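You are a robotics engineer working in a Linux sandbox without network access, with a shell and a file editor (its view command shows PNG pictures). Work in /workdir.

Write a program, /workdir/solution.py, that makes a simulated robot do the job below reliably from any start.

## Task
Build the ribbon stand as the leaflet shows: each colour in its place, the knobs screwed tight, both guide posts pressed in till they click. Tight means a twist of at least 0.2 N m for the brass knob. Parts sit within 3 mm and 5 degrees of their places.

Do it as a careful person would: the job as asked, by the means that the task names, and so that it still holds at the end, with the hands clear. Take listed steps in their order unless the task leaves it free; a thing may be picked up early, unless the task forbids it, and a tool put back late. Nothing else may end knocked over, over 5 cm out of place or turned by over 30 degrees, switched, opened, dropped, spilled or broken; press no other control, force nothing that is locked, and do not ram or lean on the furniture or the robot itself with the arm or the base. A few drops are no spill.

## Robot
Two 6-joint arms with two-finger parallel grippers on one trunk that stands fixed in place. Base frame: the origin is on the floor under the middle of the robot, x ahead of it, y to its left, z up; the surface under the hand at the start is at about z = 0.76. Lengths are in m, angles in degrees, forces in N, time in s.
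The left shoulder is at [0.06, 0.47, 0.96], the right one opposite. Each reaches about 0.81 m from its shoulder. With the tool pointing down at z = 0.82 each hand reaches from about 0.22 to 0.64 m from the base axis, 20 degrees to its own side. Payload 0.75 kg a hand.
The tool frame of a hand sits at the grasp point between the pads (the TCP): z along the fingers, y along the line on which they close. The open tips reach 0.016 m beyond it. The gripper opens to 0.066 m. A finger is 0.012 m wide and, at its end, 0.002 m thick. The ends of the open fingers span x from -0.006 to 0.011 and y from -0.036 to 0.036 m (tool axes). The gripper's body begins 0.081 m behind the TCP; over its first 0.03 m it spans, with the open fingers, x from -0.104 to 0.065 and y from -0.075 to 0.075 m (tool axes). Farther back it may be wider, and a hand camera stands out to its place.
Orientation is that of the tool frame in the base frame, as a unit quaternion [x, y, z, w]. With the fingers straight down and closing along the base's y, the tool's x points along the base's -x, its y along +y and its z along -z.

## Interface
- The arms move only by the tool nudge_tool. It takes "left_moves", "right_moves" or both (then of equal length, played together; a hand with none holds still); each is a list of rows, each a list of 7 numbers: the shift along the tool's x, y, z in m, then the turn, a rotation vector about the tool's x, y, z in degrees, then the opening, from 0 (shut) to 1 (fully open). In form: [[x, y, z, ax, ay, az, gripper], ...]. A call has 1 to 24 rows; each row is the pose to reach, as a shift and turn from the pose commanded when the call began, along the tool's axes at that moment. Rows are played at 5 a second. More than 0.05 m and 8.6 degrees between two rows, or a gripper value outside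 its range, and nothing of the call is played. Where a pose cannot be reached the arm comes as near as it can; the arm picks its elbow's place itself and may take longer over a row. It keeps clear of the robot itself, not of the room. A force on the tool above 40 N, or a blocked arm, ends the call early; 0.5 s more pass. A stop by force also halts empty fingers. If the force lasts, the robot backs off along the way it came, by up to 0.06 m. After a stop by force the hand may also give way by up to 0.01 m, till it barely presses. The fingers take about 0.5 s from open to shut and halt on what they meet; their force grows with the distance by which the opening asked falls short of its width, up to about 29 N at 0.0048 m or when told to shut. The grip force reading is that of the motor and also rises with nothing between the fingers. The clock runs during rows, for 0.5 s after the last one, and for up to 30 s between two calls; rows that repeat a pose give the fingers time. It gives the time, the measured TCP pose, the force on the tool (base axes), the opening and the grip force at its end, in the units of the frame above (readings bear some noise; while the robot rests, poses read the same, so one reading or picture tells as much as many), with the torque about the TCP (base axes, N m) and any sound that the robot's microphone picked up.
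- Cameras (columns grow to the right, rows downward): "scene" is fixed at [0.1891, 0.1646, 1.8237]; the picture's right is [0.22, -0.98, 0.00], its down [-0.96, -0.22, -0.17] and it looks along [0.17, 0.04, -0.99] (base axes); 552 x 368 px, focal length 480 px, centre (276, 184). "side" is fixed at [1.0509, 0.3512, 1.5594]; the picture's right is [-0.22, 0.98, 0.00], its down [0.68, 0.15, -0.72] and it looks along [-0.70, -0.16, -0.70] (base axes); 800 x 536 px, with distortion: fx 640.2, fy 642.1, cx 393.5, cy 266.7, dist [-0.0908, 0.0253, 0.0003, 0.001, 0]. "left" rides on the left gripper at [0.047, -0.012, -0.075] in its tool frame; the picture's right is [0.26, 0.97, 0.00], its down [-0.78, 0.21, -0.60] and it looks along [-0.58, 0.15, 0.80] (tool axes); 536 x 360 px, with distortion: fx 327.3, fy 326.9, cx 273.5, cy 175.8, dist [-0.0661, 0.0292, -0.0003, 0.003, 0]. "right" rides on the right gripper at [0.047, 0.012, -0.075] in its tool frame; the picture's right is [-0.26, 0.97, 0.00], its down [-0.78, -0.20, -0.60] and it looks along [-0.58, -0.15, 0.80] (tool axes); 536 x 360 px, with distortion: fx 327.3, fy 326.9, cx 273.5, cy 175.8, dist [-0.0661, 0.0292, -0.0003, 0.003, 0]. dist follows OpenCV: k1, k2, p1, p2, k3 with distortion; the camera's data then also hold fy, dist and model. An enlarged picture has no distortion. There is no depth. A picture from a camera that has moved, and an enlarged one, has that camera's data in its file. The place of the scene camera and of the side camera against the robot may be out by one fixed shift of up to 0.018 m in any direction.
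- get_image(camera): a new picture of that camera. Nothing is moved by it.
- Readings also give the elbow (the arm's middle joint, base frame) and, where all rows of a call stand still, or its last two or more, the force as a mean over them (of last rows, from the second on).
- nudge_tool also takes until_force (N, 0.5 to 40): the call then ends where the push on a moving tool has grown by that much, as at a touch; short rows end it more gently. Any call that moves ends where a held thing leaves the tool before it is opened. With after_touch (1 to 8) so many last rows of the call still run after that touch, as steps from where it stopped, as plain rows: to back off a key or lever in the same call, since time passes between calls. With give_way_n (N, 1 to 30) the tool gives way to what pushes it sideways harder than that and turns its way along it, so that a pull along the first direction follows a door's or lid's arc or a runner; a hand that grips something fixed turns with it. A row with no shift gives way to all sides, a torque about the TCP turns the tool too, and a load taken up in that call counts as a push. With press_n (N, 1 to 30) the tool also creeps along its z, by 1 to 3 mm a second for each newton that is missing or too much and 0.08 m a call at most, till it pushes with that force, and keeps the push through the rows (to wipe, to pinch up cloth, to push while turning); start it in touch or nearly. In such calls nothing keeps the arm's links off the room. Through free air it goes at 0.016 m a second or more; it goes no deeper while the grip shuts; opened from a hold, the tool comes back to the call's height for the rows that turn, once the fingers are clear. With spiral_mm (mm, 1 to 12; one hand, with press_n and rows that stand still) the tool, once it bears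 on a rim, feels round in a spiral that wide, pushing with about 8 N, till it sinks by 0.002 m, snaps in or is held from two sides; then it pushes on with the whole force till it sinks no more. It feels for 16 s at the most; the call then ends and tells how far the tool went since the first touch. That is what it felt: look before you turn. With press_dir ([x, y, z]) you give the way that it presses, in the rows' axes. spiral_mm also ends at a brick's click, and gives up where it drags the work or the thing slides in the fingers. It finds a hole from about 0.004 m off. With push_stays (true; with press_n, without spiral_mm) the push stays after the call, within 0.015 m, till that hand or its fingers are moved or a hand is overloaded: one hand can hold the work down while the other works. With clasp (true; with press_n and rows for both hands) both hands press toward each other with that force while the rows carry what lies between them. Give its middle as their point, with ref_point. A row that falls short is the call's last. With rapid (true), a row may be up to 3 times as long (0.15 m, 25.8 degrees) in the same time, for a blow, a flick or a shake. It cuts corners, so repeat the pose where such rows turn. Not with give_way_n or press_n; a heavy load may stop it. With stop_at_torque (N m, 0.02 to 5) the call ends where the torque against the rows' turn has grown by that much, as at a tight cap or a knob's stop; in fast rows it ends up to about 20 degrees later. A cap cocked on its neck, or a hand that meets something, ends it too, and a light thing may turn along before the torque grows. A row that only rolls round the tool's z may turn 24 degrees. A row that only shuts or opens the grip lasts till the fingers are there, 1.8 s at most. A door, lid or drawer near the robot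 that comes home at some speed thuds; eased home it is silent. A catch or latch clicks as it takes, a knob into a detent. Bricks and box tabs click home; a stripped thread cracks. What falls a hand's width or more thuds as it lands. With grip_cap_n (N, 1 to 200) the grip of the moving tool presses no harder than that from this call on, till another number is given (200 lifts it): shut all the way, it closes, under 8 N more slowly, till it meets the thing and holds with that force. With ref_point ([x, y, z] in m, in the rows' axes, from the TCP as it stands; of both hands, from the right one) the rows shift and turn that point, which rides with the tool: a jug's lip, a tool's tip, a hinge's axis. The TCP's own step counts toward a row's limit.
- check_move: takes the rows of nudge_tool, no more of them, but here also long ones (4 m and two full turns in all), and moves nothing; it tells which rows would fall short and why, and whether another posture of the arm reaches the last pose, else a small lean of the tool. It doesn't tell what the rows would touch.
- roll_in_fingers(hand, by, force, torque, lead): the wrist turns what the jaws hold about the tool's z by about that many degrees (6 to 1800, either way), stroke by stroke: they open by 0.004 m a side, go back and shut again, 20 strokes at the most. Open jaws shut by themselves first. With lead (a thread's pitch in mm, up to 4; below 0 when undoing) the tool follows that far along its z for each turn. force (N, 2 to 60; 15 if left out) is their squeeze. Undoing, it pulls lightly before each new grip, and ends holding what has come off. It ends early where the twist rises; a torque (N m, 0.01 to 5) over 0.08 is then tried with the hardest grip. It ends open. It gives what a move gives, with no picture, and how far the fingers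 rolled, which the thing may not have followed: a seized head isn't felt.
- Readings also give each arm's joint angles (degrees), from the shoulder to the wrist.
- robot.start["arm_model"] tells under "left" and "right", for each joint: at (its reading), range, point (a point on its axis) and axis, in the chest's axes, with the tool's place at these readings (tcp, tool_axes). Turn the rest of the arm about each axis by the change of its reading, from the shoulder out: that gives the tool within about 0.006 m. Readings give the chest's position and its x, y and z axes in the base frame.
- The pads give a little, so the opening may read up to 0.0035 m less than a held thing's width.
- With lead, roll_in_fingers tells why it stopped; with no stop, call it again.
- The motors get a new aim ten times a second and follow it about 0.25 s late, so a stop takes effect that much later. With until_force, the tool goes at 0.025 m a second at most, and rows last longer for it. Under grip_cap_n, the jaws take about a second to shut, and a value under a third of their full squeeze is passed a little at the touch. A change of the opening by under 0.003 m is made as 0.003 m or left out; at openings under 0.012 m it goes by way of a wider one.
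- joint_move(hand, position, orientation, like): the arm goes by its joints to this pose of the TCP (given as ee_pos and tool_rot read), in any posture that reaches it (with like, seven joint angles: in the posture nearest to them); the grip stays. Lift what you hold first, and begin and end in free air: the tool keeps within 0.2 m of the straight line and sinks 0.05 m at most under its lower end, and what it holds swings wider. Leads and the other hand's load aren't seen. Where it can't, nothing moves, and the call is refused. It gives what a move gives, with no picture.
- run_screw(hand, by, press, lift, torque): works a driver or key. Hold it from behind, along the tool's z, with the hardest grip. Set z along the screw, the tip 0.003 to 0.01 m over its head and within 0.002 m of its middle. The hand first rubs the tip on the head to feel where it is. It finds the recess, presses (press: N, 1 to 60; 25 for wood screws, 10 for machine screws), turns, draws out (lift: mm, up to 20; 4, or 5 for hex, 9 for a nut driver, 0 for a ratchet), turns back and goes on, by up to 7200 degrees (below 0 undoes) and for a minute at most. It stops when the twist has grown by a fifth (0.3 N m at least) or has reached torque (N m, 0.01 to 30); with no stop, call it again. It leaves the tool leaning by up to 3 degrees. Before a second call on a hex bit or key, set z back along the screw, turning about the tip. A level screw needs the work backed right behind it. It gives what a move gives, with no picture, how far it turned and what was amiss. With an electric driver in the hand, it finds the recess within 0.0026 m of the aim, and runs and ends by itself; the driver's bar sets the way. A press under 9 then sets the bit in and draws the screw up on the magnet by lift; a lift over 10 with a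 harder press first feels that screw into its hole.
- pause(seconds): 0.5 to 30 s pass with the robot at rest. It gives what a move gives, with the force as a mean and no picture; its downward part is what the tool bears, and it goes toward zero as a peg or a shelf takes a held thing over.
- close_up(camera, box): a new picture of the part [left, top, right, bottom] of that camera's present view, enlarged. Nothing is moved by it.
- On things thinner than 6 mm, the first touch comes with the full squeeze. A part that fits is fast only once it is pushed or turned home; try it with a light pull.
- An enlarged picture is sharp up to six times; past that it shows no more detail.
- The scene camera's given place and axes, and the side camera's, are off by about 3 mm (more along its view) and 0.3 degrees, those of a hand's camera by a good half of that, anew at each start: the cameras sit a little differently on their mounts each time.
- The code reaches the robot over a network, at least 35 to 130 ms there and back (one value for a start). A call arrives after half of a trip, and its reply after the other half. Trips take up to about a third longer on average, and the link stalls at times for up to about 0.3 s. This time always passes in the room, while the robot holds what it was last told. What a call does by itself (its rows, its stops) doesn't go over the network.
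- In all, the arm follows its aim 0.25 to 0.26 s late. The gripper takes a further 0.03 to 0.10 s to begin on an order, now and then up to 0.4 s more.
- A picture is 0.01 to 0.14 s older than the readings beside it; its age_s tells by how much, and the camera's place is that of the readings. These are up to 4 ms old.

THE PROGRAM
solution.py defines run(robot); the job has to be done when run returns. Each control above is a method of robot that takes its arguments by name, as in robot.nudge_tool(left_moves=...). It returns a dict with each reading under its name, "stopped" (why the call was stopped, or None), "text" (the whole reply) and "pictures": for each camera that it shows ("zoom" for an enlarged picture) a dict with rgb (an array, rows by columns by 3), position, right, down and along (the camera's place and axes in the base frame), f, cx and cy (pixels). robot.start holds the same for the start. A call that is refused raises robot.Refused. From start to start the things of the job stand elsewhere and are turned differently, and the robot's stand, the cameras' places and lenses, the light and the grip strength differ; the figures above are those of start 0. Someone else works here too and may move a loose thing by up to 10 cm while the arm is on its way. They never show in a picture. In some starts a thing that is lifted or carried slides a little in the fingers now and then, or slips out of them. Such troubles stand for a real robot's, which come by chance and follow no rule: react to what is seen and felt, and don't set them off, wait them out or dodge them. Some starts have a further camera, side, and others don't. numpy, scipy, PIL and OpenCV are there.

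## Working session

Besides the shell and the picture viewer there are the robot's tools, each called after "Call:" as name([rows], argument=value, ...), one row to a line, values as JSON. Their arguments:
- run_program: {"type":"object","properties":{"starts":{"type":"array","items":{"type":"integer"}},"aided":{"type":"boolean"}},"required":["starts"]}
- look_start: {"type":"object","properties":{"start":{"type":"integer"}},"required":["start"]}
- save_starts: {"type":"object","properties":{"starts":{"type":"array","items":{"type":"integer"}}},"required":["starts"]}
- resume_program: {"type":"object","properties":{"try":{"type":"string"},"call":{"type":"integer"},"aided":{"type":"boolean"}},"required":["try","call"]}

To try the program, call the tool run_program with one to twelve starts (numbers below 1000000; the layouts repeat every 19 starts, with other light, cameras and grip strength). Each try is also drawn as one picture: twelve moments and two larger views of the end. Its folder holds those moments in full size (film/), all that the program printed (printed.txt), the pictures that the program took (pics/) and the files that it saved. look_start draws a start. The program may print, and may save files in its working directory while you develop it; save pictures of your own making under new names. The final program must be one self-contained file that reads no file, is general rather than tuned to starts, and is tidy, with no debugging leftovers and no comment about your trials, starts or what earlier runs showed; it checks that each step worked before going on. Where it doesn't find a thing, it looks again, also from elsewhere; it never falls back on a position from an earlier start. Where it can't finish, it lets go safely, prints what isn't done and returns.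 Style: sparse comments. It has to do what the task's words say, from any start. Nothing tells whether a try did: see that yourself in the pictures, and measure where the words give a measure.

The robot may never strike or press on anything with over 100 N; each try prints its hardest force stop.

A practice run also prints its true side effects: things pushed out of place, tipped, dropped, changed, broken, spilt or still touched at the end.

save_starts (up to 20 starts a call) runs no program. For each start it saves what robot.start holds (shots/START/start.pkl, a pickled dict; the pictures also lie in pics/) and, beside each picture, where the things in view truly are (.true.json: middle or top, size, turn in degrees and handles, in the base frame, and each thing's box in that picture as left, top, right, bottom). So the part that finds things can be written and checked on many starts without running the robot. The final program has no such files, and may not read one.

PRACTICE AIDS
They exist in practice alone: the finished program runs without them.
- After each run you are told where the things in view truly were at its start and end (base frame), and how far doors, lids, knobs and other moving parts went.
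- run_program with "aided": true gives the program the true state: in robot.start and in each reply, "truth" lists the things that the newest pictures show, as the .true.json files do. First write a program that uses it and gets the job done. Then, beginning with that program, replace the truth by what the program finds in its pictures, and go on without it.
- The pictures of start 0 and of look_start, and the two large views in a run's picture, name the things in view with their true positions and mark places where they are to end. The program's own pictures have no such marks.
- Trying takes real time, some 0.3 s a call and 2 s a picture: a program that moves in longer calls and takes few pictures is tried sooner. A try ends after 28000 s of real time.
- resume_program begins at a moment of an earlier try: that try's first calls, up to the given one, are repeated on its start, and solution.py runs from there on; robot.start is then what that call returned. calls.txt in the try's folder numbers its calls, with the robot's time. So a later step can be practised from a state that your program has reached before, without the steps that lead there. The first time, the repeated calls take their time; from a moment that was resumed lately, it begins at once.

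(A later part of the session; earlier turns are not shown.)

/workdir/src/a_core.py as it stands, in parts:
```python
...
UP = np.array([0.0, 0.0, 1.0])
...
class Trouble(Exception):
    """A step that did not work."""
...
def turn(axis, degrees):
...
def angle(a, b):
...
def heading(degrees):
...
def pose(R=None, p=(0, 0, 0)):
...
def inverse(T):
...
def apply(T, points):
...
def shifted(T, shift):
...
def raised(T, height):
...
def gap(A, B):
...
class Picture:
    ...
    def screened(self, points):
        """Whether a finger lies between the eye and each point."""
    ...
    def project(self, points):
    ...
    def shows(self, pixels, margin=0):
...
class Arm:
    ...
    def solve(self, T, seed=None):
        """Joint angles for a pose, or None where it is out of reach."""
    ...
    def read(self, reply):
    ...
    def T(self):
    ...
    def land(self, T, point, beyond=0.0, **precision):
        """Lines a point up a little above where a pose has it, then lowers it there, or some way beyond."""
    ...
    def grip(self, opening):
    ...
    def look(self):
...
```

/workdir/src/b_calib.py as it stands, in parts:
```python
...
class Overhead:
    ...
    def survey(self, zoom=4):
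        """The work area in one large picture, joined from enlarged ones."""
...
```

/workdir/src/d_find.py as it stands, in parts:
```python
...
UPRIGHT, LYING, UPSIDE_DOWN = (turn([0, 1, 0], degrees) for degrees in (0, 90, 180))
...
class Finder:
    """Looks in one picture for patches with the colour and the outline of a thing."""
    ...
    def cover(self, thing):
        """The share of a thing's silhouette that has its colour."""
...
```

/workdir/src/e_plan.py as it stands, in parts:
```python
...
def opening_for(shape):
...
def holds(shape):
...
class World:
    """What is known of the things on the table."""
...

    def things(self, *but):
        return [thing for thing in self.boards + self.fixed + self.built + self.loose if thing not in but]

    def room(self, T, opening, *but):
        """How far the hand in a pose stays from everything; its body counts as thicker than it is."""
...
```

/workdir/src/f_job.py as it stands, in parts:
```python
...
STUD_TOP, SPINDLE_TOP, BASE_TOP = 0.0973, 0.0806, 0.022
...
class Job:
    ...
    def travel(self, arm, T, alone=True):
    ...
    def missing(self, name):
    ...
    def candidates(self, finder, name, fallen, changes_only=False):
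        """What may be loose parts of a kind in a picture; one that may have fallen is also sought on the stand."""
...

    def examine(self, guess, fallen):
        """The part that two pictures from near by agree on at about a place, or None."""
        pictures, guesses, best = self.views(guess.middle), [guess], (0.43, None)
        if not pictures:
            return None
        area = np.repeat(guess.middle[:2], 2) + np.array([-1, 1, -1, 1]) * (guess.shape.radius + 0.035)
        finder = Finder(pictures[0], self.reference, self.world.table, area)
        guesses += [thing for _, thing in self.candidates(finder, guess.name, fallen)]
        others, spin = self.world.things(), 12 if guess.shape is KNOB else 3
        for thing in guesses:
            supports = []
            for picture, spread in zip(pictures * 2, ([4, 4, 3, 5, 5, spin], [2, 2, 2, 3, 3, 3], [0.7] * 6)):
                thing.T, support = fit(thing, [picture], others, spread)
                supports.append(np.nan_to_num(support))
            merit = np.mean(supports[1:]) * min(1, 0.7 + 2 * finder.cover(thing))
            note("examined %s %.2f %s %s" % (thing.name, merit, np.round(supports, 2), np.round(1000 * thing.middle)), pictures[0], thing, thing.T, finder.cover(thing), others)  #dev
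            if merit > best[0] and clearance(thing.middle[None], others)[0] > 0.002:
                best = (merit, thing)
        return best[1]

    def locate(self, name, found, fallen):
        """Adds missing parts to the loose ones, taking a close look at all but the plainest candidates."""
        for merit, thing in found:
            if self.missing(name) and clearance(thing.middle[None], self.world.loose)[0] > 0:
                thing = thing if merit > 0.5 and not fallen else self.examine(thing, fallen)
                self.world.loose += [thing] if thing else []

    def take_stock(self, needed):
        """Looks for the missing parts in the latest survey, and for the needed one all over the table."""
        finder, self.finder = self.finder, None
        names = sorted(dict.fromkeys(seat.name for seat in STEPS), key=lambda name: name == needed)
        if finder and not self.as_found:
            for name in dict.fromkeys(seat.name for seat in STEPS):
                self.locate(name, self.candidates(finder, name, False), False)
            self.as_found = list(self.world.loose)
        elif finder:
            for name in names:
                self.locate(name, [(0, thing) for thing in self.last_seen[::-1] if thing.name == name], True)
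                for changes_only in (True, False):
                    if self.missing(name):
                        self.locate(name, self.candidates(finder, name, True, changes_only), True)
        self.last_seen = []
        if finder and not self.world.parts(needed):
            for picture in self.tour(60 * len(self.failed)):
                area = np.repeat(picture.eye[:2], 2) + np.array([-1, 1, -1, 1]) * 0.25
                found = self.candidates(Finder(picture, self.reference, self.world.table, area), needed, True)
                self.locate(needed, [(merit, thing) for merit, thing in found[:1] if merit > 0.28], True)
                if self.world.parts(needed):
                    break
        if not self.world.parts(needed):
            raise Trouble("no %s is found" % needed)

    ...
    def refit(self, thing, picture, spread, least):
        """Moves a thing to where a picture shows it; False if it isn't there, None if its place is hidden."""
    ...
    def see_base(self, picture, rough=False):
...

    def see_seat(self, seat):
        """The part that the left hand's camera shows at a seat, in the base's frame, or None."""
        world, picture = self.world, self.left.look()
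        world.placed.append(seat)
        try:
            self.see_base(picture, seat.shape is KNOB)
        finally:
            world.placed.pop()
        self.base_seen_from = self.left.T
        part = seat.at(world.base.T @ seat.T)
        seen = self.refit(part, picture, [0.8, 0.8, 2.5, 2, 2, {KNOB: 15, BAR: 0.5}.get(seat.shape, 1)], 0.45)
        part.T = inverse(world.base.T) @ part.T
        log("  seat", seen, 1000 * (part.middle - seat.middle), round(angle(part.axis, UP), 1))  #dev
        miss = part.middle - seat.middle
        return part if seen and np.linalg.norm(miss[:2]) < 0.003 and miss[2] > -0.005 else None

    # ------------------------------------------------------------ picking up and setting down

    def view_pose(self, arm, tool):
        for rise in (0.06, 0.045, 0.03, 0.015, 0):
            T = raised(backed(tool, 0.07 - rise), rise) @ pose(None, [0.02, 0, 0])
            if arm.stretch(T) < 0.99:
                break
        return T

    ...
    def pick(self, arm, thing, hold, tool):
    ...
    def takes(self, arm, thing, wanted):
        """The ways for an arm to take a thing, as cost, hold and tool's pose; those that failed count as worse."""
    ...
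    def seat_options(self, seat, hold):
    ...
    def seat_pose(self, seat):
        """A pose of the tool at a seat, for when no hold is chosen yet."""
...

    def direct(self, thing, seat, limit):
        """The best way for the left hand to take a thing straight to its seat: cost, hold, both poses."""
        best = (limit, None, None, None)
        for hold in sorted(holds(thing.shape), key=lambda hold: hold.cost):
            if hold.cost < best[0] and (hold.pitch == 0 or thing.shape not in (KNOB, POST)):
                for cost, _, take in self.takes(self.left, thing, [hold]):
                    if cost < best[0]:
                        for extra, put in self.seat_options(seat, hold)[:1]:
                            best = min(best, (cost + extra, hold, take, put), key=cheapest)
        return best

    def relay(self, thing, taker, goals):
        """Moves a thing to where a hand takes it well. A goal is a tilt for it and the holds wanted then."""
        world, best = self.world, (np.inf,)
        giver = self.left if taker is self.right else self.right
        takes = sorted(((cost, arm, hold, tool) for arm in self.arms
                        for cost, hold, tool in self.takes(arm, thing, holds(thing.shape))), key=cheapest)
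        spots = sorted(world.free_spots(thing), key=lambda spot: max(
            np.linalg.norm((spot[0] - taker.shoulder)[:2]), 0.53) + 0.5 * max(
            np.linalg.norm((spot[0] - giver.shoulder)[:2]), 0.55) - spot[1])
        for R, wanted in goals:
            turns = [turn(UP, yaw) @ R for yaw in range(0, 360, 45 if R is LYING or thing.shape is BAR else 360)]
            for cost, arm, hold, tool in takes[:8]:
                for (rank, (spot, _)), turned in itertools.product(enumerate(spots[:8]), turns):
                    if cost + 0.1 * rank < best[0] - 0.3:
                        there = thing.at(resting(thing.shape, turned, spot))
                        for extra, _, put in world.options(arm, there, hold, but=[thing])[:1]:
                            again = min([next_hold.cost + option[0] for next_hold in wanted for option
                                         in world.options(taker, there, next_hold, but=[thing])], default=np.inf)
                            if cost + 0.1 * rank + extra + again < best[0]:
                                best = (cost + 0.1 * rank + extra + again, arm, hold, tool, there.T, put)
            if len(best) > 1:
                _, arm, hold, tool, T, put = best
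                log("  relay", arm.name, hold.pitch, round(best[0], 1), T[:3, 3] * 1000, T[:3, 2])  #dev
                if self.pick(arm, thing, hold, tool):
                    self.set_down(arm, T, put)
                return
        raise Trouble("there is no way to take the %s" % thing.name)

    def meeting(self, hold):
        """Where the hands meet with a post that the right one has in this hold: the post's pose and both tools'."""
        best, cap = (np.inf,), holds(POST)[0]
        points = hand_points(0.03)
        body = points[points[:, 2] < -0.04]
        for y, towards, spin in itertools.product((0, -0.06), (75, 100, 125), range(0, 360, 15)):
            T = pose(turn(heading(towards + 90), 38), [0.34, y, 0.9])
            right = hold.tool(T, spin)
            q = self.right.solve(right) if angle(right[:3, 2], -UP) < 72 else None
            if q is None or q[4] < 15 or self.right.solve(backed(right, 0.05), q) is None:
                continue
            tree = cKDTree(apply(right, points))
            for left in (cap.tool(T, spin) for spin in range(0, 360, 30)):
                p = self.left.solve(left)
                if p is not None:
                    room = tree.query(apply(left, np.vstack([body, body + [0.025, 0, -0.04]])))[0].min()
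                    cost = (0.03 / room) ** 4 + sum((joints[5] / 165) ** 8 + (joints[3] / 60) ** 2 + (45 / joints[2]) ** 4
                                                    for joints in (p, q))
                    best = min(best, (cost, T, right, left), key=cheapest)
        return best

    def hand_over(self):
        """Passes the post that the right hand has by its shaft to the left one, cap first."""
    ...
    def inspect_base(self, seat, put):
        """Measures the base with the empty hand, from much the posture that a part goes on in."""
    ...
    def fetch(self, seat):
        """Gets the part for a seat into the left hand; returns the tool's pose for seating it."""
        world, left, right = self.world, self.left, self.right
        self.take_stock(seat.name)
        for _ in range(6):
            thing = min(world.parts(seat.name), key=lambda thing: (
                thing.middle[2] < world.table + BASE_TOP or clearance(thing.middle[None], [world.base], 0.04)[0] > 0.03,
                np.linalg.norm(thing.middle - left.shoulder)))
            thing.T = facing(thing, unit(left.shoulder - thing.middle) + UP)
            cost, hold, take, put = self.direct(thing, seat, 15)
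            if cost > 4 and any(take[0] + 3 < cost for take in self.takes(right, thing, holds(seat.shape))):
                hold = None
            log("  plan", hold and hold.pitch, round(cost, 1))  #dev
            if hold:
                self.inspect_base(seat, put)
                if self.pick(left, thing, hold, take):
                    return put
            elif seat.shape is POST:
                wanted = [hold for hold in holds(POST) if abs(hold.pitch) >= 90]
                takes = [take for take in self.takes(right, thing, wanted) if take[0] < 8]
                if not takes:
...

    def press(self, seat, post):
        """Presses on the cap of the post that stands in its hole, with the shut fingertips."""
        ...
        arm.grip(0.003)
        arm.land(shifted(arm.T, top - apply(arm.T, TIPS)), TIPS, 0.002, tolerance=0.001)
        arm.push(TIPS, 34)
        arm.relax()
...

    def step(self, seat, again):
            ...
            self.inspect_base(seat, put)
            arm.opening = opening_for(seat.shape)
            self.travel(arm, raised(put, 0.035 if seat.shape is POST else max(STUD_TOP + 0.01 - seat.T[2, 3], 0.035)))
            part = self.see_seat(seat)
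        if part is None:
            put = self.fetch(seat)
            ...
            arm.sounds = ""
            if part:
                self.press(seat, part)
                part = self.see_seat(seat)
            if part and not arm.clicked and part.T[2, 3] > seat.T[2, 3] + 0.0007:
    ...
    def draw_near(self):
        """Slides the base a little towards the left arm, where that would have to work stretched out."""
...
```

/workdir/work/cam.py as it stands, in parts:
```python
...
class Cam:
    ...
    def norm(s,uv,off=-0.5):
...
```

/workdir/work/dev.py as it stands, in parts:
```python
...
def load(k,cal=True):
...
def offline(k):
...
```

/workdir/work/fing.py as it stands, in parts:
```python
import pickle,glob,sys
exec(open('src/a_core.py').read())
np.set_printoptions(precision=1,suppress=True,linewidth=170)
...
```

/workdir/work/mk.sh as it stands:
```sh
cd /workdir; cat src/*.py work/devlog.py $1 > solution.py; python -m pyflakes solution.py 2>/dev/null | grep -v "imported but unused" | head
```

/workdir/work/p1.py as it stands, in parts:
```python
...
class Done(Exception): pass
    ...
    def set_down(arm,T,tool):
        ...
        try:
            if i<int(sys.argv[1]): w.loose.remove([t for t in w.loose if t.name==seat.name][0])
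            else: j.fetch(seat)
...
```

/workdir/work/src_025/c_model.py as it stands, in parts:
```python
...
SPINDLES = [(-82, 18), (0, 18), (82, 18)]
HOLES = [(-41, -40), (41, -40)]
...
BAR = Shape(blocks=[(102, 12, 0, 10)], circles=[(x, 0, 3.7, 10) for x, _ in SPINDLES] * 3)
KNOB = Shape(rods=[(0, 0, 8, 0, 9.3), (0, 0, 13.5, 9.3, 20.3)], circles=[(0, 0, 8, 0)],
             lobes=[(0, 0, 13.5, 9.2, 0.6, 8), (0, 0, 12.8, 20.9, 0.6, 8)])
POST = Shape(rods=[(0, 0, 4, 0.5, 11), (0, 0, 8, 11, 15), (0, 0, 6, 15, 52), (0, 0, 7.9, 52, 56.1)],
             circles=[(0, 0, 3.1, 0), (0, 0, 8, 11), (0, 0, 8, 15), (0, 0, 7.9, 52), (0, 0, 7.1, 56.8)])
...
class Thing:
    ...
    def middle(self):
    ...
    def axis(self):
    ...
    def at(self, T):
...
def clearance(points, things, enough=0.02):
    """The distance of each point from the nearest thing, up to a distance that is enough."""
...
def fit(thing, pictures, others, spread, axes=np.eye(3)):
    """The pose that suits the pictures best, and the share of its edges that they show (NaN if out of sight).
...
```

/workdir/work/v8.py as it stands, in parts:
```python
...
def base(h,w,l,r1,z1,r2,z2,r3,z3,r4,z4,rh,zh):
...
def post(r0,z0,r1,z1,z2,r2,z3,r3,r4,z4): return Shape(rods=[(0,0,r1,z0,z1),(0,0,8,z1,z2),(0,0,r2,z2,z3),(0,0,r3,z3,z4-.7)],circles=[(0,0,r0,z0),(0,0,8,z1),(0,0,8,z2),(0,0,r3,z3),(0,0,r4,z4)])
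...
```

```bash
cd /workdir; cat > work/ed.py <<'EOF'
import re
def sub(path, old, new, count=1):
    s=open(path).read(); assert old in s, (path, old[:60]); open(path,'w').write(s.replace(old,new,count))
def between(path, a, b, new):
    s=open(path).read(); i=s.index(a); j=s.index(b,i); open(path,'w').write(s[:i]+new+s[j:])
A='src/a_core.py'; B='src/b_calib.py'; C='src/c_model.py'; D='src/d_find.py'; E='src/e_plan.py'; F='src/f_job.py'
EOF
python - <<'EOF'
exec(open('work/ed.py').read())
between(F,'    def examine(self, guess, fallen):','    def take_stock','''    def examine(self, guess, fallen):
        """The parts that two pictures from near by agree on at about a place, the likeliest first."""
        pictures, guesses, found = self.views(guess.middle), [guess], []
        if not pictures:
            return []
        area = np.repeat(guess.middle[:2], 2) + np.array([-1, 1, -1, 1]) * (guess.shape.radius + 0.035)
        finder = Finder(pictures[0], self.reference, self.world.table, area)
        guesses += [thing for _, thing in self.candidates(finder, guess.name, fallen)] if fallen is not None else []
        others, spin = self.world.things(), 12 if guess.shape is KNOB else 3
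        for thing in guesses:
            supports = []
            for picture, spread in zip(pictures * 2, ([4, 4, 3, 5, 5, spin], [2, 2, 2, 3, 3, 3], [0.7] * 6)):
                thing.T, support = fit(thing, [picture], others, spread)
                supports.append(np.nan_to_num(support))
            found.append((np.mean(supports[1:]) * min(1, 0.7 + 2 * finder.cover(thing)), thing))
            note("examined %s %.2f %s %s" % (thing.name, found[-1][0], np.round(supports, 2), np.round(1000 * thing.middle)), pictures[0], thing, thing.T, finder.cover(thing), others)  #dev
        return [thing for merit, thing in sorted(found, key=cheapest, reverse=True) if merit > 0.43]

    def locate(self, name, found, fallen):
        """Adds missing parts to the loose ones, taking a close look at all but the plainest candidates."""
        world = self.world
        for merit, thing in found:
            if self.missing(name) and world.is_loose(thing):
                options = [thing] if merit > 0.5 and not fallen else self.examine(thing, fallen)
                world.loose += [option for option in options if world.is_loose(option)][:1]

''')
between(F,'    def see_seat(self, seat):','    # ------------------------------------------------------------ picking','''    def seated(self, seat, found):
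        """The first of these parts that is at a seat, in the base's frame, or None."""
        for part in found:
            part = part.at(inverse(self.world.base.T) @ part.T)
            miss = part.middle - seat.middle
            log("  seat", 1000 * miss, round(angle(part.axis, UP), 1))  #dev
            if np.linalg.norm(miss[:2]) < 0.003 and miss[2] > -0.005:
                return part

    def examine_seat(self, seat):
        return self.seated(seat, self.examine(seat.at(self.world.base.T @ seat.T), None))

    def see_seat(self, seat):
        """The part that the hand has just left at a seat, or None."""
        world, picture = self.world, self.left.look()
        world.placed.append(seat)
        try:
            self.see_base(picture, seat.shape is KNOB)
        finally:
            world.placed.pop()
        self.base_seen_from = self.left.T
        part = seat.at(world.base.T @ seat.T)
        seen = self.refit(part, picture, [0.8, 0.8, 2.5, 2, 2, {KNOB: 15, BAR: 0.5}.get(seat.shape, 1)], 0.45)
        return self.seated(seat, [part] if seen else [])

''')
sub(F,'''            arm.opening = opening_for(seat.shape)
            self.travel(arm, raised(put, 0.035 if seat.shape is POST else max(STUD_TOP + 0.01 - seat.T[2, 3], 0.035)))
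            part = self.see_seat(seat)
''','''            part = self.examine_seat(seat)
''')
sub(F,'''            if part:
                self.press(seat, part)
''','''            if part:
                self.press(part, put)
''')
between(F,'    def press(self, seat, post):','        arm.land(shifted(arm.T, top','''    def press(self, post, put):
        """Presses on the cap of the post that stands in its hole, with the shut fingertips."""
        arm = self.left
        top = apply(self.world.base.T @ post.T, UP * POST.high[2])
        if gap(arm.T, raised(put, 0.03))[0] > 0.015:
            self.travel(arm, raised(put, 0.03))
        arm.grip(0.003)
''')
sub(E,'''    def things(self, *but):''','''    def is_loose(self, thing):
        """Whether a part that was found lies by itself, and not in another thing or on a spindle or hole."""
        local = apply(inverse(self.base.T), thing.middle)[:2] * 1000
        mounted = np.linalg.norm(np.array(SPINDLES + HOLES) - local, axis=1).min() < 5 and thing.axis[2] > 0.95
        return not mounted and clearance(thing.middle[None], self.loose + self.built)[0] > 0.002

    def things(self, *but):''')
EOF
sh work/mk.sh; cat > work/e1.py <<'EOF'
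exec(open('/workdir/work/dev.py').read())
cv2.setNumThreads(1)
LINES=[]
def log(*a): pass
def note(what,picture,thing,T,cover,others,arm=None):
    if what.startswith('examined'):
        d=min(np.linalg.norm(np.array(t['centre'])-thing.middle) for t in truth if thing.name.split()[-1] in t['name'])
        print('   ',what,'cover %.2f'%cover,'TRUE' if d<0.008 else 'false %.0f'%(1000*d))
for k in map(int,sys.argv[1:]):
    t0=time.time()
    arms,O,pics,truth,z=load(k)
    j=Job.__new__(Job); j.left,j.right=arms['left'],arms['right']; j.world=w=World(z); j.base_seen_from=None; j.held={j.left:None,j.right:None}; j.arms=(j.left,j.right); j.holds={}; j.failed=[]; j.as_found=[]; j.last_seen=[]
    j.park=lambda a:None; j.reference=pics[0]
    def views(point):
        good=[]
        for p in pics[1:]:
            if p.arm and p.shows(p.project(point),25) and (point-p.eye)@p.T[:3,2]>0.05 and not p.screened(point+np.array([[0,0,0],[.02,0,0],[-.02,0,0],[0,.02,0],[0,-.02,0]])).any(): good.append(p)
        good=sorted(good,key=lambda p:np.linalg.norm(p.eye-point))[:2]
        return good if len(good)==2 else None
    j.views=views
    j.survey(pics[0]); j.take_stock('spacer ring')
    bad=[(t.name,round(1000*d)) for t in w.loose for d in [min(np.linalg.norm(np.array(u['centre'])-t.middle) for u in truth if t.name.split()[-1] in u['name'])] if d>0.008]
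    print(k,len(w.loose),'bad',bad,round(time.time()-t0),'s',flush=True)
    pickle.dump([(t.name,t.T) for t in w.things() if t.name!='platform'],open(f'/workdir/work/world{k}.pkl','wb'))
EOF
export OMP_NUM_THREADS=1; (python work/e1.py 0 1 2 3 4 5 6 7 8 9 > work/o1.txt 2>&1 &); python work/e1.py 10 11 12 13 14 15 16 17 18 > work/o2.txt 2>&1; sleep 25; cat work/o1.txt work/o2.txt | grep -v "^    examined.*TRUE" | cut -c1-130 | head -90; cat work/o1.txt work/o2.txt | grep TRUE | awk '{print $2,$3,$4}' | sort | uniq -c | awk '{printf "%s %s %s %s; ",$1,$2,$3,$4}'
```

```text
    examined guide post 0.24 [0.34 0.2  0.28] [ 435. -127.  774.] cover 0.31 false 13
0 15 bad [('green reel', 11)] 11 s
    examined spacer ring 0.14 [0.16 0.14 0.14] [376. 428. 768.] cover 0.69 false 47
    examined spacer ring 0.18 [0.2  0.18 0.18] [375. 452. 768.] cover 0.61 false 72
    examined spacer ring 0.18 [0.18 0.18 0.18] [376. 418. 768.] cover 0.65 false 39
    examined guide post 0.39 [0.38 0.41 0.36] [389. -84. 778.] cover 0.36 false 10
    examined guide post 0.31 [0.35 0.29 0.34] [328. 588. 767.] cover 0.16 false 668
    examined guide post 0.29 [0.33 0.27 0.31] [327. 601. 769.] cover 0.15 false 682
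    examined guide post 0.18 [0.28 0.22 0.24] [332. 523. 769.] cover 0.05 false 604
1 13 bad [] 12 s
    examined guide post 0.45 [0.45 0.49 0.42] [436.   0. 775.] cover 0.33 false 10
    examined guide post 0.34 [0.37 0.38 0.29] [ 456. -143.  766.] cover 0.21 false 31
    examined guide post 0.27 [0.37 0.21 0.33] [ 499. -114.  766.] cover 0.14 false 27
2 15 bad [('purple reel', 9)] 13 s
    examined spacer ring 0.18 [0.22 0.2  0.15] [375. 277. 764.] cover 0.73 false 51
    examined spacer ring 0.16 [0.15 0.19 0.13] [329. 316. 766.] cover 0.90 false 51
    examined spacer ring 0.18 [0.24 0.22 0.15] [481. 386. 763.] cover 0.38 false 103
    examined spacer ring 0.16 [0.25 0.21 0.1 ] [475. 390. 769.] cover 0.32 false 96
    examined guide post 0.29 [0.43 0.19 0.38] [ 464. -181.  797.] cover 0.21 false 36
    examined guide post 0.39 [0.47 0.44 0.34] [ 357. -124.  770.] cover 0.28 false 8
    examined guide post 0.11 [0.22 0.16 0.11] [ 611. -302.  765.] cover 0.08 false 205
    examined guide post 0.25 [0.31 0.22 0.28] [ 586. -268.  767.] cover 0.23 false 163
3 13 bad [('knob', 10)] 14 s
    examined guide post 0.25 [0.26 0.31 0.19] [ 395. -181.  766.] cover 0.24 false 20
    examined guide post 0.14 [0.19 0.12 0.21] [ 290. -154.  771.] cover 0.08 false 22
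    examined guide post 0.36 [0.31 0.5  0.26] [ 461. -240.  762.] cover 0.12 false 104
    examined guide post 0.34 [0.39 0.37 0.36] [ 464. -248.  763.] cover 0.12 false 112
4 14 bad [] 12 s
    examined guide post 0.33 [0.37 0.33 0.33] [330. -54. 773.] cover 0.17 false 38
5 15 bad [('spacer ring', 9), ('yellow reel', 8)] 10 s
    examined guide post 0.45 [0.53 0.53 0.38] [392. -61. 771.] cover 0.37 false 8
    examined guide post 0.44 [0.54 0.55 0.34] [417. -95. 772.] cover 0.37 false 8
    examined guide post 0.53 [0.55 0.52 0.54] [393. -58. 770.] cover 0.38 false 9
    examined guide post 0.24 [0.41 0.29 0.19] [ 411. -123.  771.] cover 0.27 false 33
    examined guide post 0.26 [0.3  0.26 0.27] [387. -88. 771.] cover 0.18 false 29
    examined guide post 0.44 [0.54 0.55 0.33] [417. -95. 772.] cover 0.37 false 8
    examined guide post 0.26 [0.41 0.3  0.22] [ 411. -123.  771.] cover 0.16 false 33
6 15 bad [('blue reel', 10), ('guide post', 9), ('guide post', 8)] 13 s
    examined guide post 0.35 [0.37 0.39 0.3 ] [ 385. -141.  776.] cover 0.34 false 10
    examined guide post 0.35 [0.38 0.36 0.34] [ 385. -142.  776.] cover 0.24 false 10
    examined guide post 0.36 [0.38 0.37 0.34] [ 384. -142.  776.] cover 0.23 false 10
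    examined guide post 0.29 [0.34 0.31 0.26] [ 426. -118.  776.] cover 0.27 false 11
    examined guide post 0.25 [0.29 0.27 0.24] [ 431. -150.  781.] cover 0.18 false 22
    examined guide post 0.27 [0.3  0.32 0.21] [ 422. -118.  777.] cover 0.22 false 12
    examined guide post 0.23 [0.32 0.29 0.25] [ 462. -282.  770.] cover 0.09 false 157
7 13 bad [('spacer ring', 12), ('spacer ring', 9), ('red reel', 9), ('green reel', 12), ('top bar', 10)] 16 s
    examined guide post 0.32 [0.66 0.   0.64] [256. -28. 764.] cover 0.36 false 9
    examined guide post 0.32 [0.34 0.32 0.32] [307. -59. 772.] cover 0.33 false 16
    examined guide post 0.12 [0.19 0.17 0.16] [226. 424. 764.] cover 0.03 false 455
    examined guide post 0.29 [0.36 0.25 0.32] [ 462. -194.  762.] cover 0.15 false 208
    examined guide post 0.26 [0.46 0.26 0.28] [ 464. -191.  762.] cover 0.14 false 207
8 13 bad [('knob', 13)] 11 s
    examined guide post 0.49 [0.48 0.53 0.46] [ 340. -133.  767.] cover 0.39 false 14
    examined guide post 0.35 [0.36 0.36 0.35] [ 342. -133.  773.] cover 0.30 false 15
    examined guide post 0.26 [0.27 0.29 0.24] [ 324. -102.  768.] cover 0.28 false 23
    examined guide post 0.42 [0.44 0.46 0.39] [ 357. -258.  769.] cover 0.37 false 16
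9 15 bad [('spacer ring', 11), ('spacer ring', 8), ('spacer ring', 10), ('red reel', 13), ('yellow reel', 11), ('green reel', 9), 
    examined guide post 0.49 [0.42 0.45 0.53] [ 435. -108.  776.] cover 0.36 false 11
    examined guide post 0.27 [0.29 0.31 0.24] [ 460. -245.  764.] cover 0.14 false 138
    examined guide post 0.21 [0.3  0.21 0.29] [234. 405. 768.] cover 0.08 false 555
    examined guide post 0.12 [0.23 0.12 0.12] [243. 372. 764.] cover 0.31 false 521
    examined guide post 0.15 [0.21 0.18 0.13] [263. 382. 769.] cover 0.29 false 523
10 14 bad [] 13 s
    examined white reel 0.17 [0.19 0.16 0.18] [ 379. -159.  774.] cover 0.50 false 20
    examined guide post 0.39 [0.48 0.32 0.46] [ 310. -170.  763.] cover 0.37 false 13
    examined guide post 0.47 [0.44 0.52 0.42] [ 313. -154.  775.] cover 0.33 false 10
    examined guide post 0.24 [0.28 0.23 0.26] [ 465. -120.  775.] cover 0.20 false 22
11 15 bad [('spacer ring', 9), ('purple reel', 9)] 14 s
    examined guide post 0.24 [0.34 0.25 0.25] [ 460. -247.  763.] cover 0.13 false 131
    examined guide post 0.18 [0.21 0.31 0.1 ] [ 620. -254.  763.] cover 0.08 false 255
    examined guide post 0.27 [0.34 0.35 0.19] [ 578. -222.  764.] cover 0.26 false 203
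12 13 bad [('spacer ring', 9), ('spacer ring', 10), ('white reel', 11)] 13 s
    examined guide post 0.29 [0.31 0.31 0.27] [ 515. -144.  765.] cover 0.20 false 150
    examined guide post 0.24 [0.32 0.3  0.18] [ 518. -146.  767.] cover 0.19 false 152
    examined guide post 0.24 [0.26 0.24 0.24] [506.  66. 777.] cover 0.24 false 10
13 14 bad [('spacer ring', 9), ('green reel', 11)] 13 s
    examined red reel 0.57 [0.58 0.52 0.62] [462. 670. 781.] cover 0.43 false 9
    examined red reel 0.57 [0.63 0.52 0.62] [462. 670. 781.] cover 0.43 false 9
    examined top bar 0.27 [0.22 0.33 0.2 ] [467. 486. 781.] cover 0.79 false 40
    examined guide post 0.23 [0.31 0.31 0.17] [ 473. -161.  773.] cover 0.13 false 19
    examined guide post 0.29 [0.36 0.3  0.35] [ 458. -246.  763.] cover 0.10 false 69
    examined guide post 0.20 [0.32 0.19 0.27] [ 356. -139.  794.] cover 0.09 false 35
14 14 bad [('red reel', 9), ('yellow reel', 9)] 14 s
    examined white reel 0.24 [0.32 0.17 0.31] [585. 112. 765.] cover 0.75 false 19
    examined white reel 0.20 [0.2  0.26 0.14] [582.  96. 764.] cover 0.55 false 17
    examined top bar 0.57 [0.6  0.53 0.6 ] [514. 591. 781.] cover 0.63 false 10
    examined top bar 0.38 [0.38 0.4  0.36] [513. 555. 781.] cover 0.69 false 42
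    examined top bar 0.39 [0.41 0.37 0.4 ] [514. 608. 782.] cover 0.57 false 15
    examined guide post 0.38 [0.46 0.34 0.41] [537. -46. 771.] cover 0.33 false 9
    examined guide post 0.40 [0.48 0.3  0.49] [525. -32. 776.] cover 0.26 false 10
1 guide post 0.24; 1 guide post 0.27; 1 guide post 0.30; 1 guide post 0.33; 3 guide post 0.36; 5 guide post 0.37; 2 guide post 0.38; 3 guide post 0.39; 1 guide post 0.40; 5 guide post 0.41; 3 guide post 0.42; 1 guide post 0.43; 1 guide post 0.44; 2 guide post 0.45; 1 guide post 0.46; 1 guide post 0.47; 3 guide post 0.48; 6 guide post 0.49; 3 guide post 0.50; 1 guide post 0.51; 2 guide post 0.52; 3 guide post 0.53; 5 guide post 0.54; 2 guide post 0.55; 1 guide post 0.56; 1 guide post 0.57; 3 guide post 0.58; 3 guide post 0.59; 2 guide post 0.61; 1 knob 0.42 [0.47; 1 knob 0.44 [0.42; 1 knob 0.47 [0.52; 1 knob 0.49 [0.59; 1 knob 0.51 [0.48; 1 knob 0.54 [0.58; 1 knob 0.54 [0.71; 1 knob 0.55 [0.48; 1 knob 0.59 [0.54; 1 knob 0.59 [0.55; 1 knob 0.59 [0.77; 1 knob 0.60 [0.63; 1 knob 0.60 [0.67; 1 knob 0.63 [0.73; 1 spacer ring 0.39; 1 spacer ring 0.40; 1 top bar 0.42; 1 top bar 0.44; 1 top bar 0.45; 1 top bar 0.46; 1 white reel 0.30; 1 white reel 0.35; 1 white reel 0.49; 1 white reel 0.59; 2 white reel 0.61; 
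```

```bash
cd /workdir; cat > work/p2.py <<'EOF'
exec(open('/workdir/work/dev.py').read())
class Done(Exception): pass
for k in range(19):
    j=offline(k)
    def tr(arm,T): print(k,'travel',arm.solve(T), j.world.room(raised(T,-0.06),0.04,j.world.base)); raise Done()
    j.travel=tr
    try: j.draw_near()
    except Done: pass
for h in holds(POST)[1:]:
    t=time.time(); m=j.meeting(h)
    print(h.pitch, round(m[0],2), m[1][:3,3], j.right.solve(m[2]), j.left.solve(m[3]), round(time.time()-t,1))
EOF
export OMP_NUM_THREADS=1; (python work/p1.py 6 0 1 3 5 7 9 11 15 > work/o1.txt 2>&1 &); python work/p2.py; sleep 45; sed 's/\[[^]]*\]//g' work/o1.txt | tr -s ' '
```

```text
  draw near [-9.06 33.81  0.  ] 0.9604999999999999 0.9863985977887711
0 travel [37.07 35.96 71.2   0.04 72.88 52.01] 0.013000000000000001
  draw near [-12.5   21.65   0.  ] 0.9594999999999999 0.975352684702781
1 travel [30.46 36.52 69.23  0.04 74.28 60.4 ] 0.013000000000000001
  draw near [ 0. 15.  0.] 0.9584999999999999 0.9615617914005216
7 travel [52.2  37.31 68.1   0.03 74.62 52.14] 0.013000000000000001
90 1.23 [ 0.34 -0.06  0.9 ] [37.95 36.72 77.12 52.22 82.94 72.98] [ 64.58  21.03  90.6  -11.34  31.3   42.26] 1.0
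75 1.74 [0.34 0.   0.9 ] [47.96 32.13 76.84 39.65 62.39 89.55] [ 61.01  11.93 104.38  -8.42  26.14   7.27] 1.1
105 1.43 [ 0.34 -0.06  0.9 ] [34.72 40.75 79.64 65.41 87.46 64.62] [ 64.58  21.03  90.6  -11.34  31.3   42.26] 0.7
60 190.1 [ 0.34 -0.06  0.9 ] [ 55.54  12.13 107.24   7.75  27.15 128.45] [ 64.98  21.1   90.52 -11.86  31.4  -16.98] 1.3
0: plan None 5.3 relay right -20 1.7 plan 0 0.1 plan -10 1.4 plan -20 1.8 plan 0 0.9 plan None 15 relay right 0 0.0 plan 0 0.0 plan None 15 relay right 0 0.0 plan 0 0.0 plan None 15 relay right 0 1.7 plan None 6.2 relay left 0 0.0 plan None 6.2 relay left 0 0.0 plan None 6.2 relay left 0 0.0 plan None 6.2 relay left 0 0.0 plan None 6.2 relay left 0 0.0 TROUBLE the knob could not be taken plan None 15 handover -90 0.0 plan None 15 handover 90 0.2 23 s
1: Traceback (most recent call last):
 File "/workdir/work/p1.py", line 13, in <module>
 if i<int(sys.argv): w.loose.remove()
 ~~~~~~~~~~~~~~~~~~~~~~~~~~~~~~~~~~~~~~~~~^^^
IndexError: list index out of rangeTraceback (most recent call last):
  File "/workdir/work/p2.py", line 11, in <module>
    print(h.pitch, round(m[0],2), m[1][:3,3], j.right.solve(m[2]), j.left.solve(m[3]), round(time.time()-t,1))
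                                  ~^^^
IndexError: tuple index out of range
```

```bash
cd /workdir; python - <<'EOF'
exec(open('work/ed.py').read())
between(F,'    def direct(self, thing, seat, limit):','    def relay(','''    def direct(self, thing, seat):
        """The best way for the left hand to take a thing straight to its seat: cost, hold, both poses; or None."""
        best = (20,)
        for hold in sorted(holds(thing.shape), key=lambda hold: hold.cost):
            if hold.cost < best[0] and (hold.pitch == 0 or thing.shape not in (KNOB, POST)):
                for cost, _, take in self.takes(self.left, thing, [hold]):
                    if cost < best[0]:
                        for extra, put in self.seat_options(seat, hold)[:1]:
                            best = min(best, (cost + extra, cost, hold, take, put), key=cheapest)
        return best[1:]

''')
between(F,'            cost, hold, take, put = self.direct(thing, seat, 15)','                self.inspect_base(seat, put)\n                if self.pick(left','''            cost, hold, take, put = self.direct(thing, seat) or (np.inf, None, None, None)
            log("  plan", hold and hold.pitch, round(cost, 1))  #dev
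            if hold and (cost < 4 or all(cost < take[0] + 3 for take in self.takes(right, thing, holds(seat.shape)))):
''')
sub(F,'''        for y, towards, spin in itertools.product((0, -0.06), (75, 100, 125), range(0, 360, 15)):
            T = pose(turn(heading(towards + 90), 38), [0.34, y, 0.9])''','''        for y, tilt, towards, spin in itertools.product((0, -0.06), (38, 52), (75, 100, 125), range(0, 360, 15)):
            T = pose(turn(heading(towards + 90), tilt), [0.34, y, 0.9])''')
EOF
sed -i 's/print(h.pitch, round(m\[0\],2), m\[1\]\[:3,3\], j.right.solve(m\[2\]), j.left.solve(m\[3\]), round(time.time()-t,1))/print(h.pitch, round(m[0],2), *([m[1][:3,3], m[1][:3,2], j.right.solve(m[2]), j.left.solve(m[3])] if len(m)>1 else []), round(time.time()-t,1))/; s/range(19)/[0]/' work/p2.py
sed -i "s/if i<int(sys.argv\[1\]): w.loose.remove(\[t for t in w.loose if t.name==seat.name\]\[0\])/if i<int(sys.argv[1]): [w.loose.remove(t) for t in w.parts(seat.name)[:1]]/" work/p1.py
export OMP_NUM_THREADS=1; python work/p2.py; sed -n '/def fetch/,/could not be taken/p' src/f_job.py
```

```text
  draw near [-9.06 33.81  0.  ] 0.9604999999999999 0.9863985977887711
0 travel [37.07 35.96 71.2   0.04 72.88 52.01] 0.013000000000000001
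90 1.23 [ 0.34 -0.06  0.9 ] [-0.35  0.5   0.79] [37.97 36.82 77.   52.23 82.96 73.02] [ 64.56  21.08  90.51 -11.29  31.33  42.19] 2.0
75 1.74 [0.34 0.   0.9 ] [-0.35  0.5   0.79] [47.97 32.23 76.71 39.64 62.42 89.59] [ 60.99  11.97 104.32  -8.37  26.16   7.21] 2.2
105 1.43 [ 0.34 -0.06  0.9 ] [-0.35  0.5   0.79] [34.74 40.83 79.53 65.42 87.47 64.66] [ 64.56  21.08  90.51 -11.29  31.33  42.19] 1.9
60 190.1 [ 0.34 -0.06  0.9 ] [-0.35  0.5   0.79] [ 55.55  12.23 107.12   7.75  27.16 128.45] [ 64.96  21.15  90.45 -11.82  31.42 -17.04] 2.3
120 2.36 [ 0.34 -0.06  0.9 ] [-0.45  0.65  0.62] [34.84 40.98 80.89 67.03 86.45 65.48] [ 65.87  17.52 105.74 -58.42  10.04  59.72] 0.6
45 9021.22 [ 0.34 -0.06  0.9 ] [-0.11  0.61  0.79] [ 57.55  25.45  77.52  -0.84  67.41 145.27] [ 55.66  22.2   89.47  25.84  35.67 128.86] 1.9
-90 1.42 [ 0.34 -0.06  0.9 ] [-0.35  0.5   0.79] [  38.41   36.46   76.62   52.21   83.06 -106.14] [  65.13   20.77   91.59  -12.33   30.65 -106.39] 2.2
-75 119.63 [ 0.34 -0.06  0.9 ] [-0.11  0.61  0.79] [ 54.95  11.64 111.63  18.61  15.79 -46.45] [ 55.85  22.74  87.84  24.98  36.64 -20.02] 2.4
-105 1.49 [ 0.34 -0.06  0.9 ] [-0.35  0.5   0.79] [  35.02   40.31   79.27   65.44   87.53 -114.53] [ 64.42  20.95  90.85 -11.17  31.09  72.  ] 2.0
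-60 11879.95 [0.34 0.   0.9 ] [-0.35  0.5   0.79] [ 60.56  21.17  92.83   1.27  32.22 -41.55] [ 60.76  11.92 104.42  -8.03  26.06  36.72] 2.4
-120 2.41 [ 0.34 -0.06  0.9 ] [-0.45  0.65  0.62] [  35.12   40.48   80.58   67.04   86.51 -113.68] [ 65.87  17.52 105.74 -58.42  10.04  59.72] 0.7
-45 182955.96 [ 0.34 -0.06  0.9 ] [-0.35  0.5   0.79] [ 62.3   17.36  93.11 -12.99  48.26 -29.28] [ 64.96  21.15  90.45 -11.82  31.42 -17.04] 1.8
    def fetch(self, seat):
        """Gets the part for a seat into the left hand; returns the tool's pose for seating it."""
        world, left, right = self.world, self.left, self.right
        self.take_stock(seat.name)
        for _ in range(6):
            thing = min(world.parts(seat.name), key=lambda thing: (
                thing.middle[2] < world.table + BASE_TOP or clearance(thing.middle[None], [world.base], 0.04)[0] > 0.03,
                np.linalg.norm(thing.middle - left.shoulder)))
            thing.T = facing(thing, unit(left.shoulder - thing.middle) + UP)
            cost, hold, take, put = self.direct(thing, seat) or (np.inf, None, None, None)
            log("  plan", hold and hold.pitch, round(cost, 1))  #dev
            if hold and (cost < 4 or all(cost < take[0] + 3 for take in self.takes(right, thing, holds(seat.shape)))):
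                self.inspect_base(seat, put)
                if self.pick(left, thing, hold, take):
                    return put
            elif seat.shape is POST:
                wanted = [hold for hold in holds(POST) if abs(hold.pitch) >= 90]
                takes = [take for take in self.takes(right, thing, wanted) if take[0] < 8]
                if not takes:
                    self.relay(thing, right, [(LYING, [hold for hold in wanted if hold.cost == 0])])
                    continue
                put = self.seat_pose(seat)
                self.inspect_base(seat, put)
                log("  handover", takes[0][1].pitch, round(takes[0][0], 1))  #dev
                if self.pick(right, thing, *takes[0][1:]):
                    self.hand_over()
                    return put
            else:
                slanted = [hold for hold in holds(seat.shape) if abs(hold.pitch) == 45]
                self.relay(thing, left, [(UPRIGHT, holds(seat.shape)[:1]), (LYING, slanted)])
        raise Trouble("the %s could not be taken" % seat.name)
```

```bash
cd /workdir; python - <<'EOF'
exec(open('work/ed.py').read())
between(F,'            if hold and (cost < 4 or all(','        raise Trouble("the %s could not be taken"','''            if not hold or (cost > 4 and any(way[0] + 3 < cost for way in self.takes(right, thing, holds(seat.shape)))):
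                if seat.shape is POST:
                    by_shaft = [hold for hold in holds(POST) if abs(hold.pitch) >= 90]
                    ways = [way for way in self.takes(right, thing, by_shaft) if way[0] < 8]
                    if ways:
                        put = self.seat_pose(seat)
                        self.inspect_base(seat, put)
                        log("  handover", ways[0][1].pitch, round(ways[0][0], 1))  #dev
                        if self.pick(right, thing, *ways[0][1:]):
                            self.hand_over()
                            return put
                        continue
                    taker, goals = right, [(LYING, [hold for hold in by_shaft if hold.cost == 0])]
                else:
                    slanted = [hold for hold in holds(seat.shape) if abs(hold.pitch) == 45]
                    taker, goals = left, [(UPRIGHT, holds(seat.shape)[:1]), (LYING, slanted)]
                if self.relay(thing, taker, goals):
                    continue
            if not hold:
                break
            self.inspect_base(seat, put)
            if self.pick(left, thing, hold, take):
                return put
''')
sub(F,'''                    self.set_down(arm, T, put)
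                return
        raise Trouble("there is no way to take the %s" % thing.name)
''','''                    self.set_down(arm, T, put)
                return True
        return False
''')
sub(F,'raise Trouble("the %s could not be taken" % seat.name)','raise Trouble("there is no way to take the %s" % seat.name)')
sub(F,'''A goal is a tilt for it and the holds wanted then."""''','''A goal is a tilt for it and the holds wanted then."""''')
EOF
sh work/mk.sh; export OMP_NUM_THREADS=1; (python work/p1.py 6 0 1 3 5  > work/o1.txt 2>&1 &); python work/p1.py 6 7 9 11 15 > work/o2.txt 2>&1; sleep 10; cat work/o1.txt work/o2.txt | sed 's/\[[^]]*\]//g'  | tr -s ' '
```

```text
0: plan 30 4.7 relay right -20 1.7 plan 0 0.0 plan -10 1.3 plan -20 1.5 plan 0 0.0 plan None inf relay right 0 0.0 plan 0 0.0 plan None inf relay right 0 0.0 plan 0 0.0 plan None inf relay right 0 1.7 plan 0 0.0 plan None inf handover -90 0.0 plan None inf handover 90 0.2 7 s
1: plan -30 4.6 plan 0 0.0 plan None inf relay right -20 2.0 plan 0 0.0 plan 0 0.0 plan None inf relay right -15 1.3 plan 0 0.0 plan None inf relay right -15 3.8 plan 0 0.0 plan None inf relay right -15 1.7 plan 0 0.0 plan None inf handover 90 0.1 TROUBLE no guide post is found 6 s
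3: plan 30 6.0 relay right -10 0.4 plan 0 0.0 plan 0 0.1 plan 20 1.7 plan 0 0.0 plan None inf relay right -15 1.8 plan 0 0.0 plan None inf relay right 0 0.0 plan 0 0.0 plan None inf relay right 0 2.0 plan 0 0.0 plan None inf handover 90 0.0 TROUBLE no guide post is found 6 s
5: plan -30 3.0 plan 0 0.0 plan -10 0.8 plan 0 0.0 plan None inf relay right 0 0.0 plan 0 0.0 plan None inf relay right 0 0.0 plan 0 0.0 plan None inf relay right 0 0.0 plan 0 0.0 plan None inf handover -90 0.0 plan None inf relay right -45 8.4 plan None inf handover -90 0.0 10 s
7: plan -30 3.7 plan -10 0.9 plan 20 1.8 plan 0 0.0 plan None inf relay right 0 0.1 plan 0 0.1 plan None inf relay right 0 0.1 plan 0 0.1 plan None inf relay right 0 0.1 plan 0 0.1 TROUBLE no guide post is found TROUBLE no guide post is found 5 s
9: plan 30 4.6 relay right -20 5.0 plan -10 0.3 plan 10 3.0 plan -20 2.1 plan 0 0.0 plan None inf relay right 0 0.0 plan 0 0.0 plan None inf relay right 0 0.0 plan 0 0.0 plan None inf relay right 0 0.0 plan 0 0.0 plan None inf handover 90 2.4 plan None inf handover -90 0.0 10 s
11: plan None inf relay right 0 0.5 plan 0 0.2 plan 10 0.3 plan -10 1.1 plan 0 0.0 plan None inf relay right 0 0.0 plan 0 0.0 plan None inf relay right 0 0.0 plan 0 0.0 plan None inf relay right 0 0.5 plan 0 0.0 plan None inf handover -90 0.8 plan None inf handover -90 4.7 7 s
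15: plan -30 2.6 plan 10 0.3 plan 0 0.3 plan 0 0.0 plan 0 0.0 plan 0 2.3 plan None inf relay right 0 0.5 plan 0 0.0 plan None inf handover 90 0.5 TROUBLE no guide post is found 3 s
```

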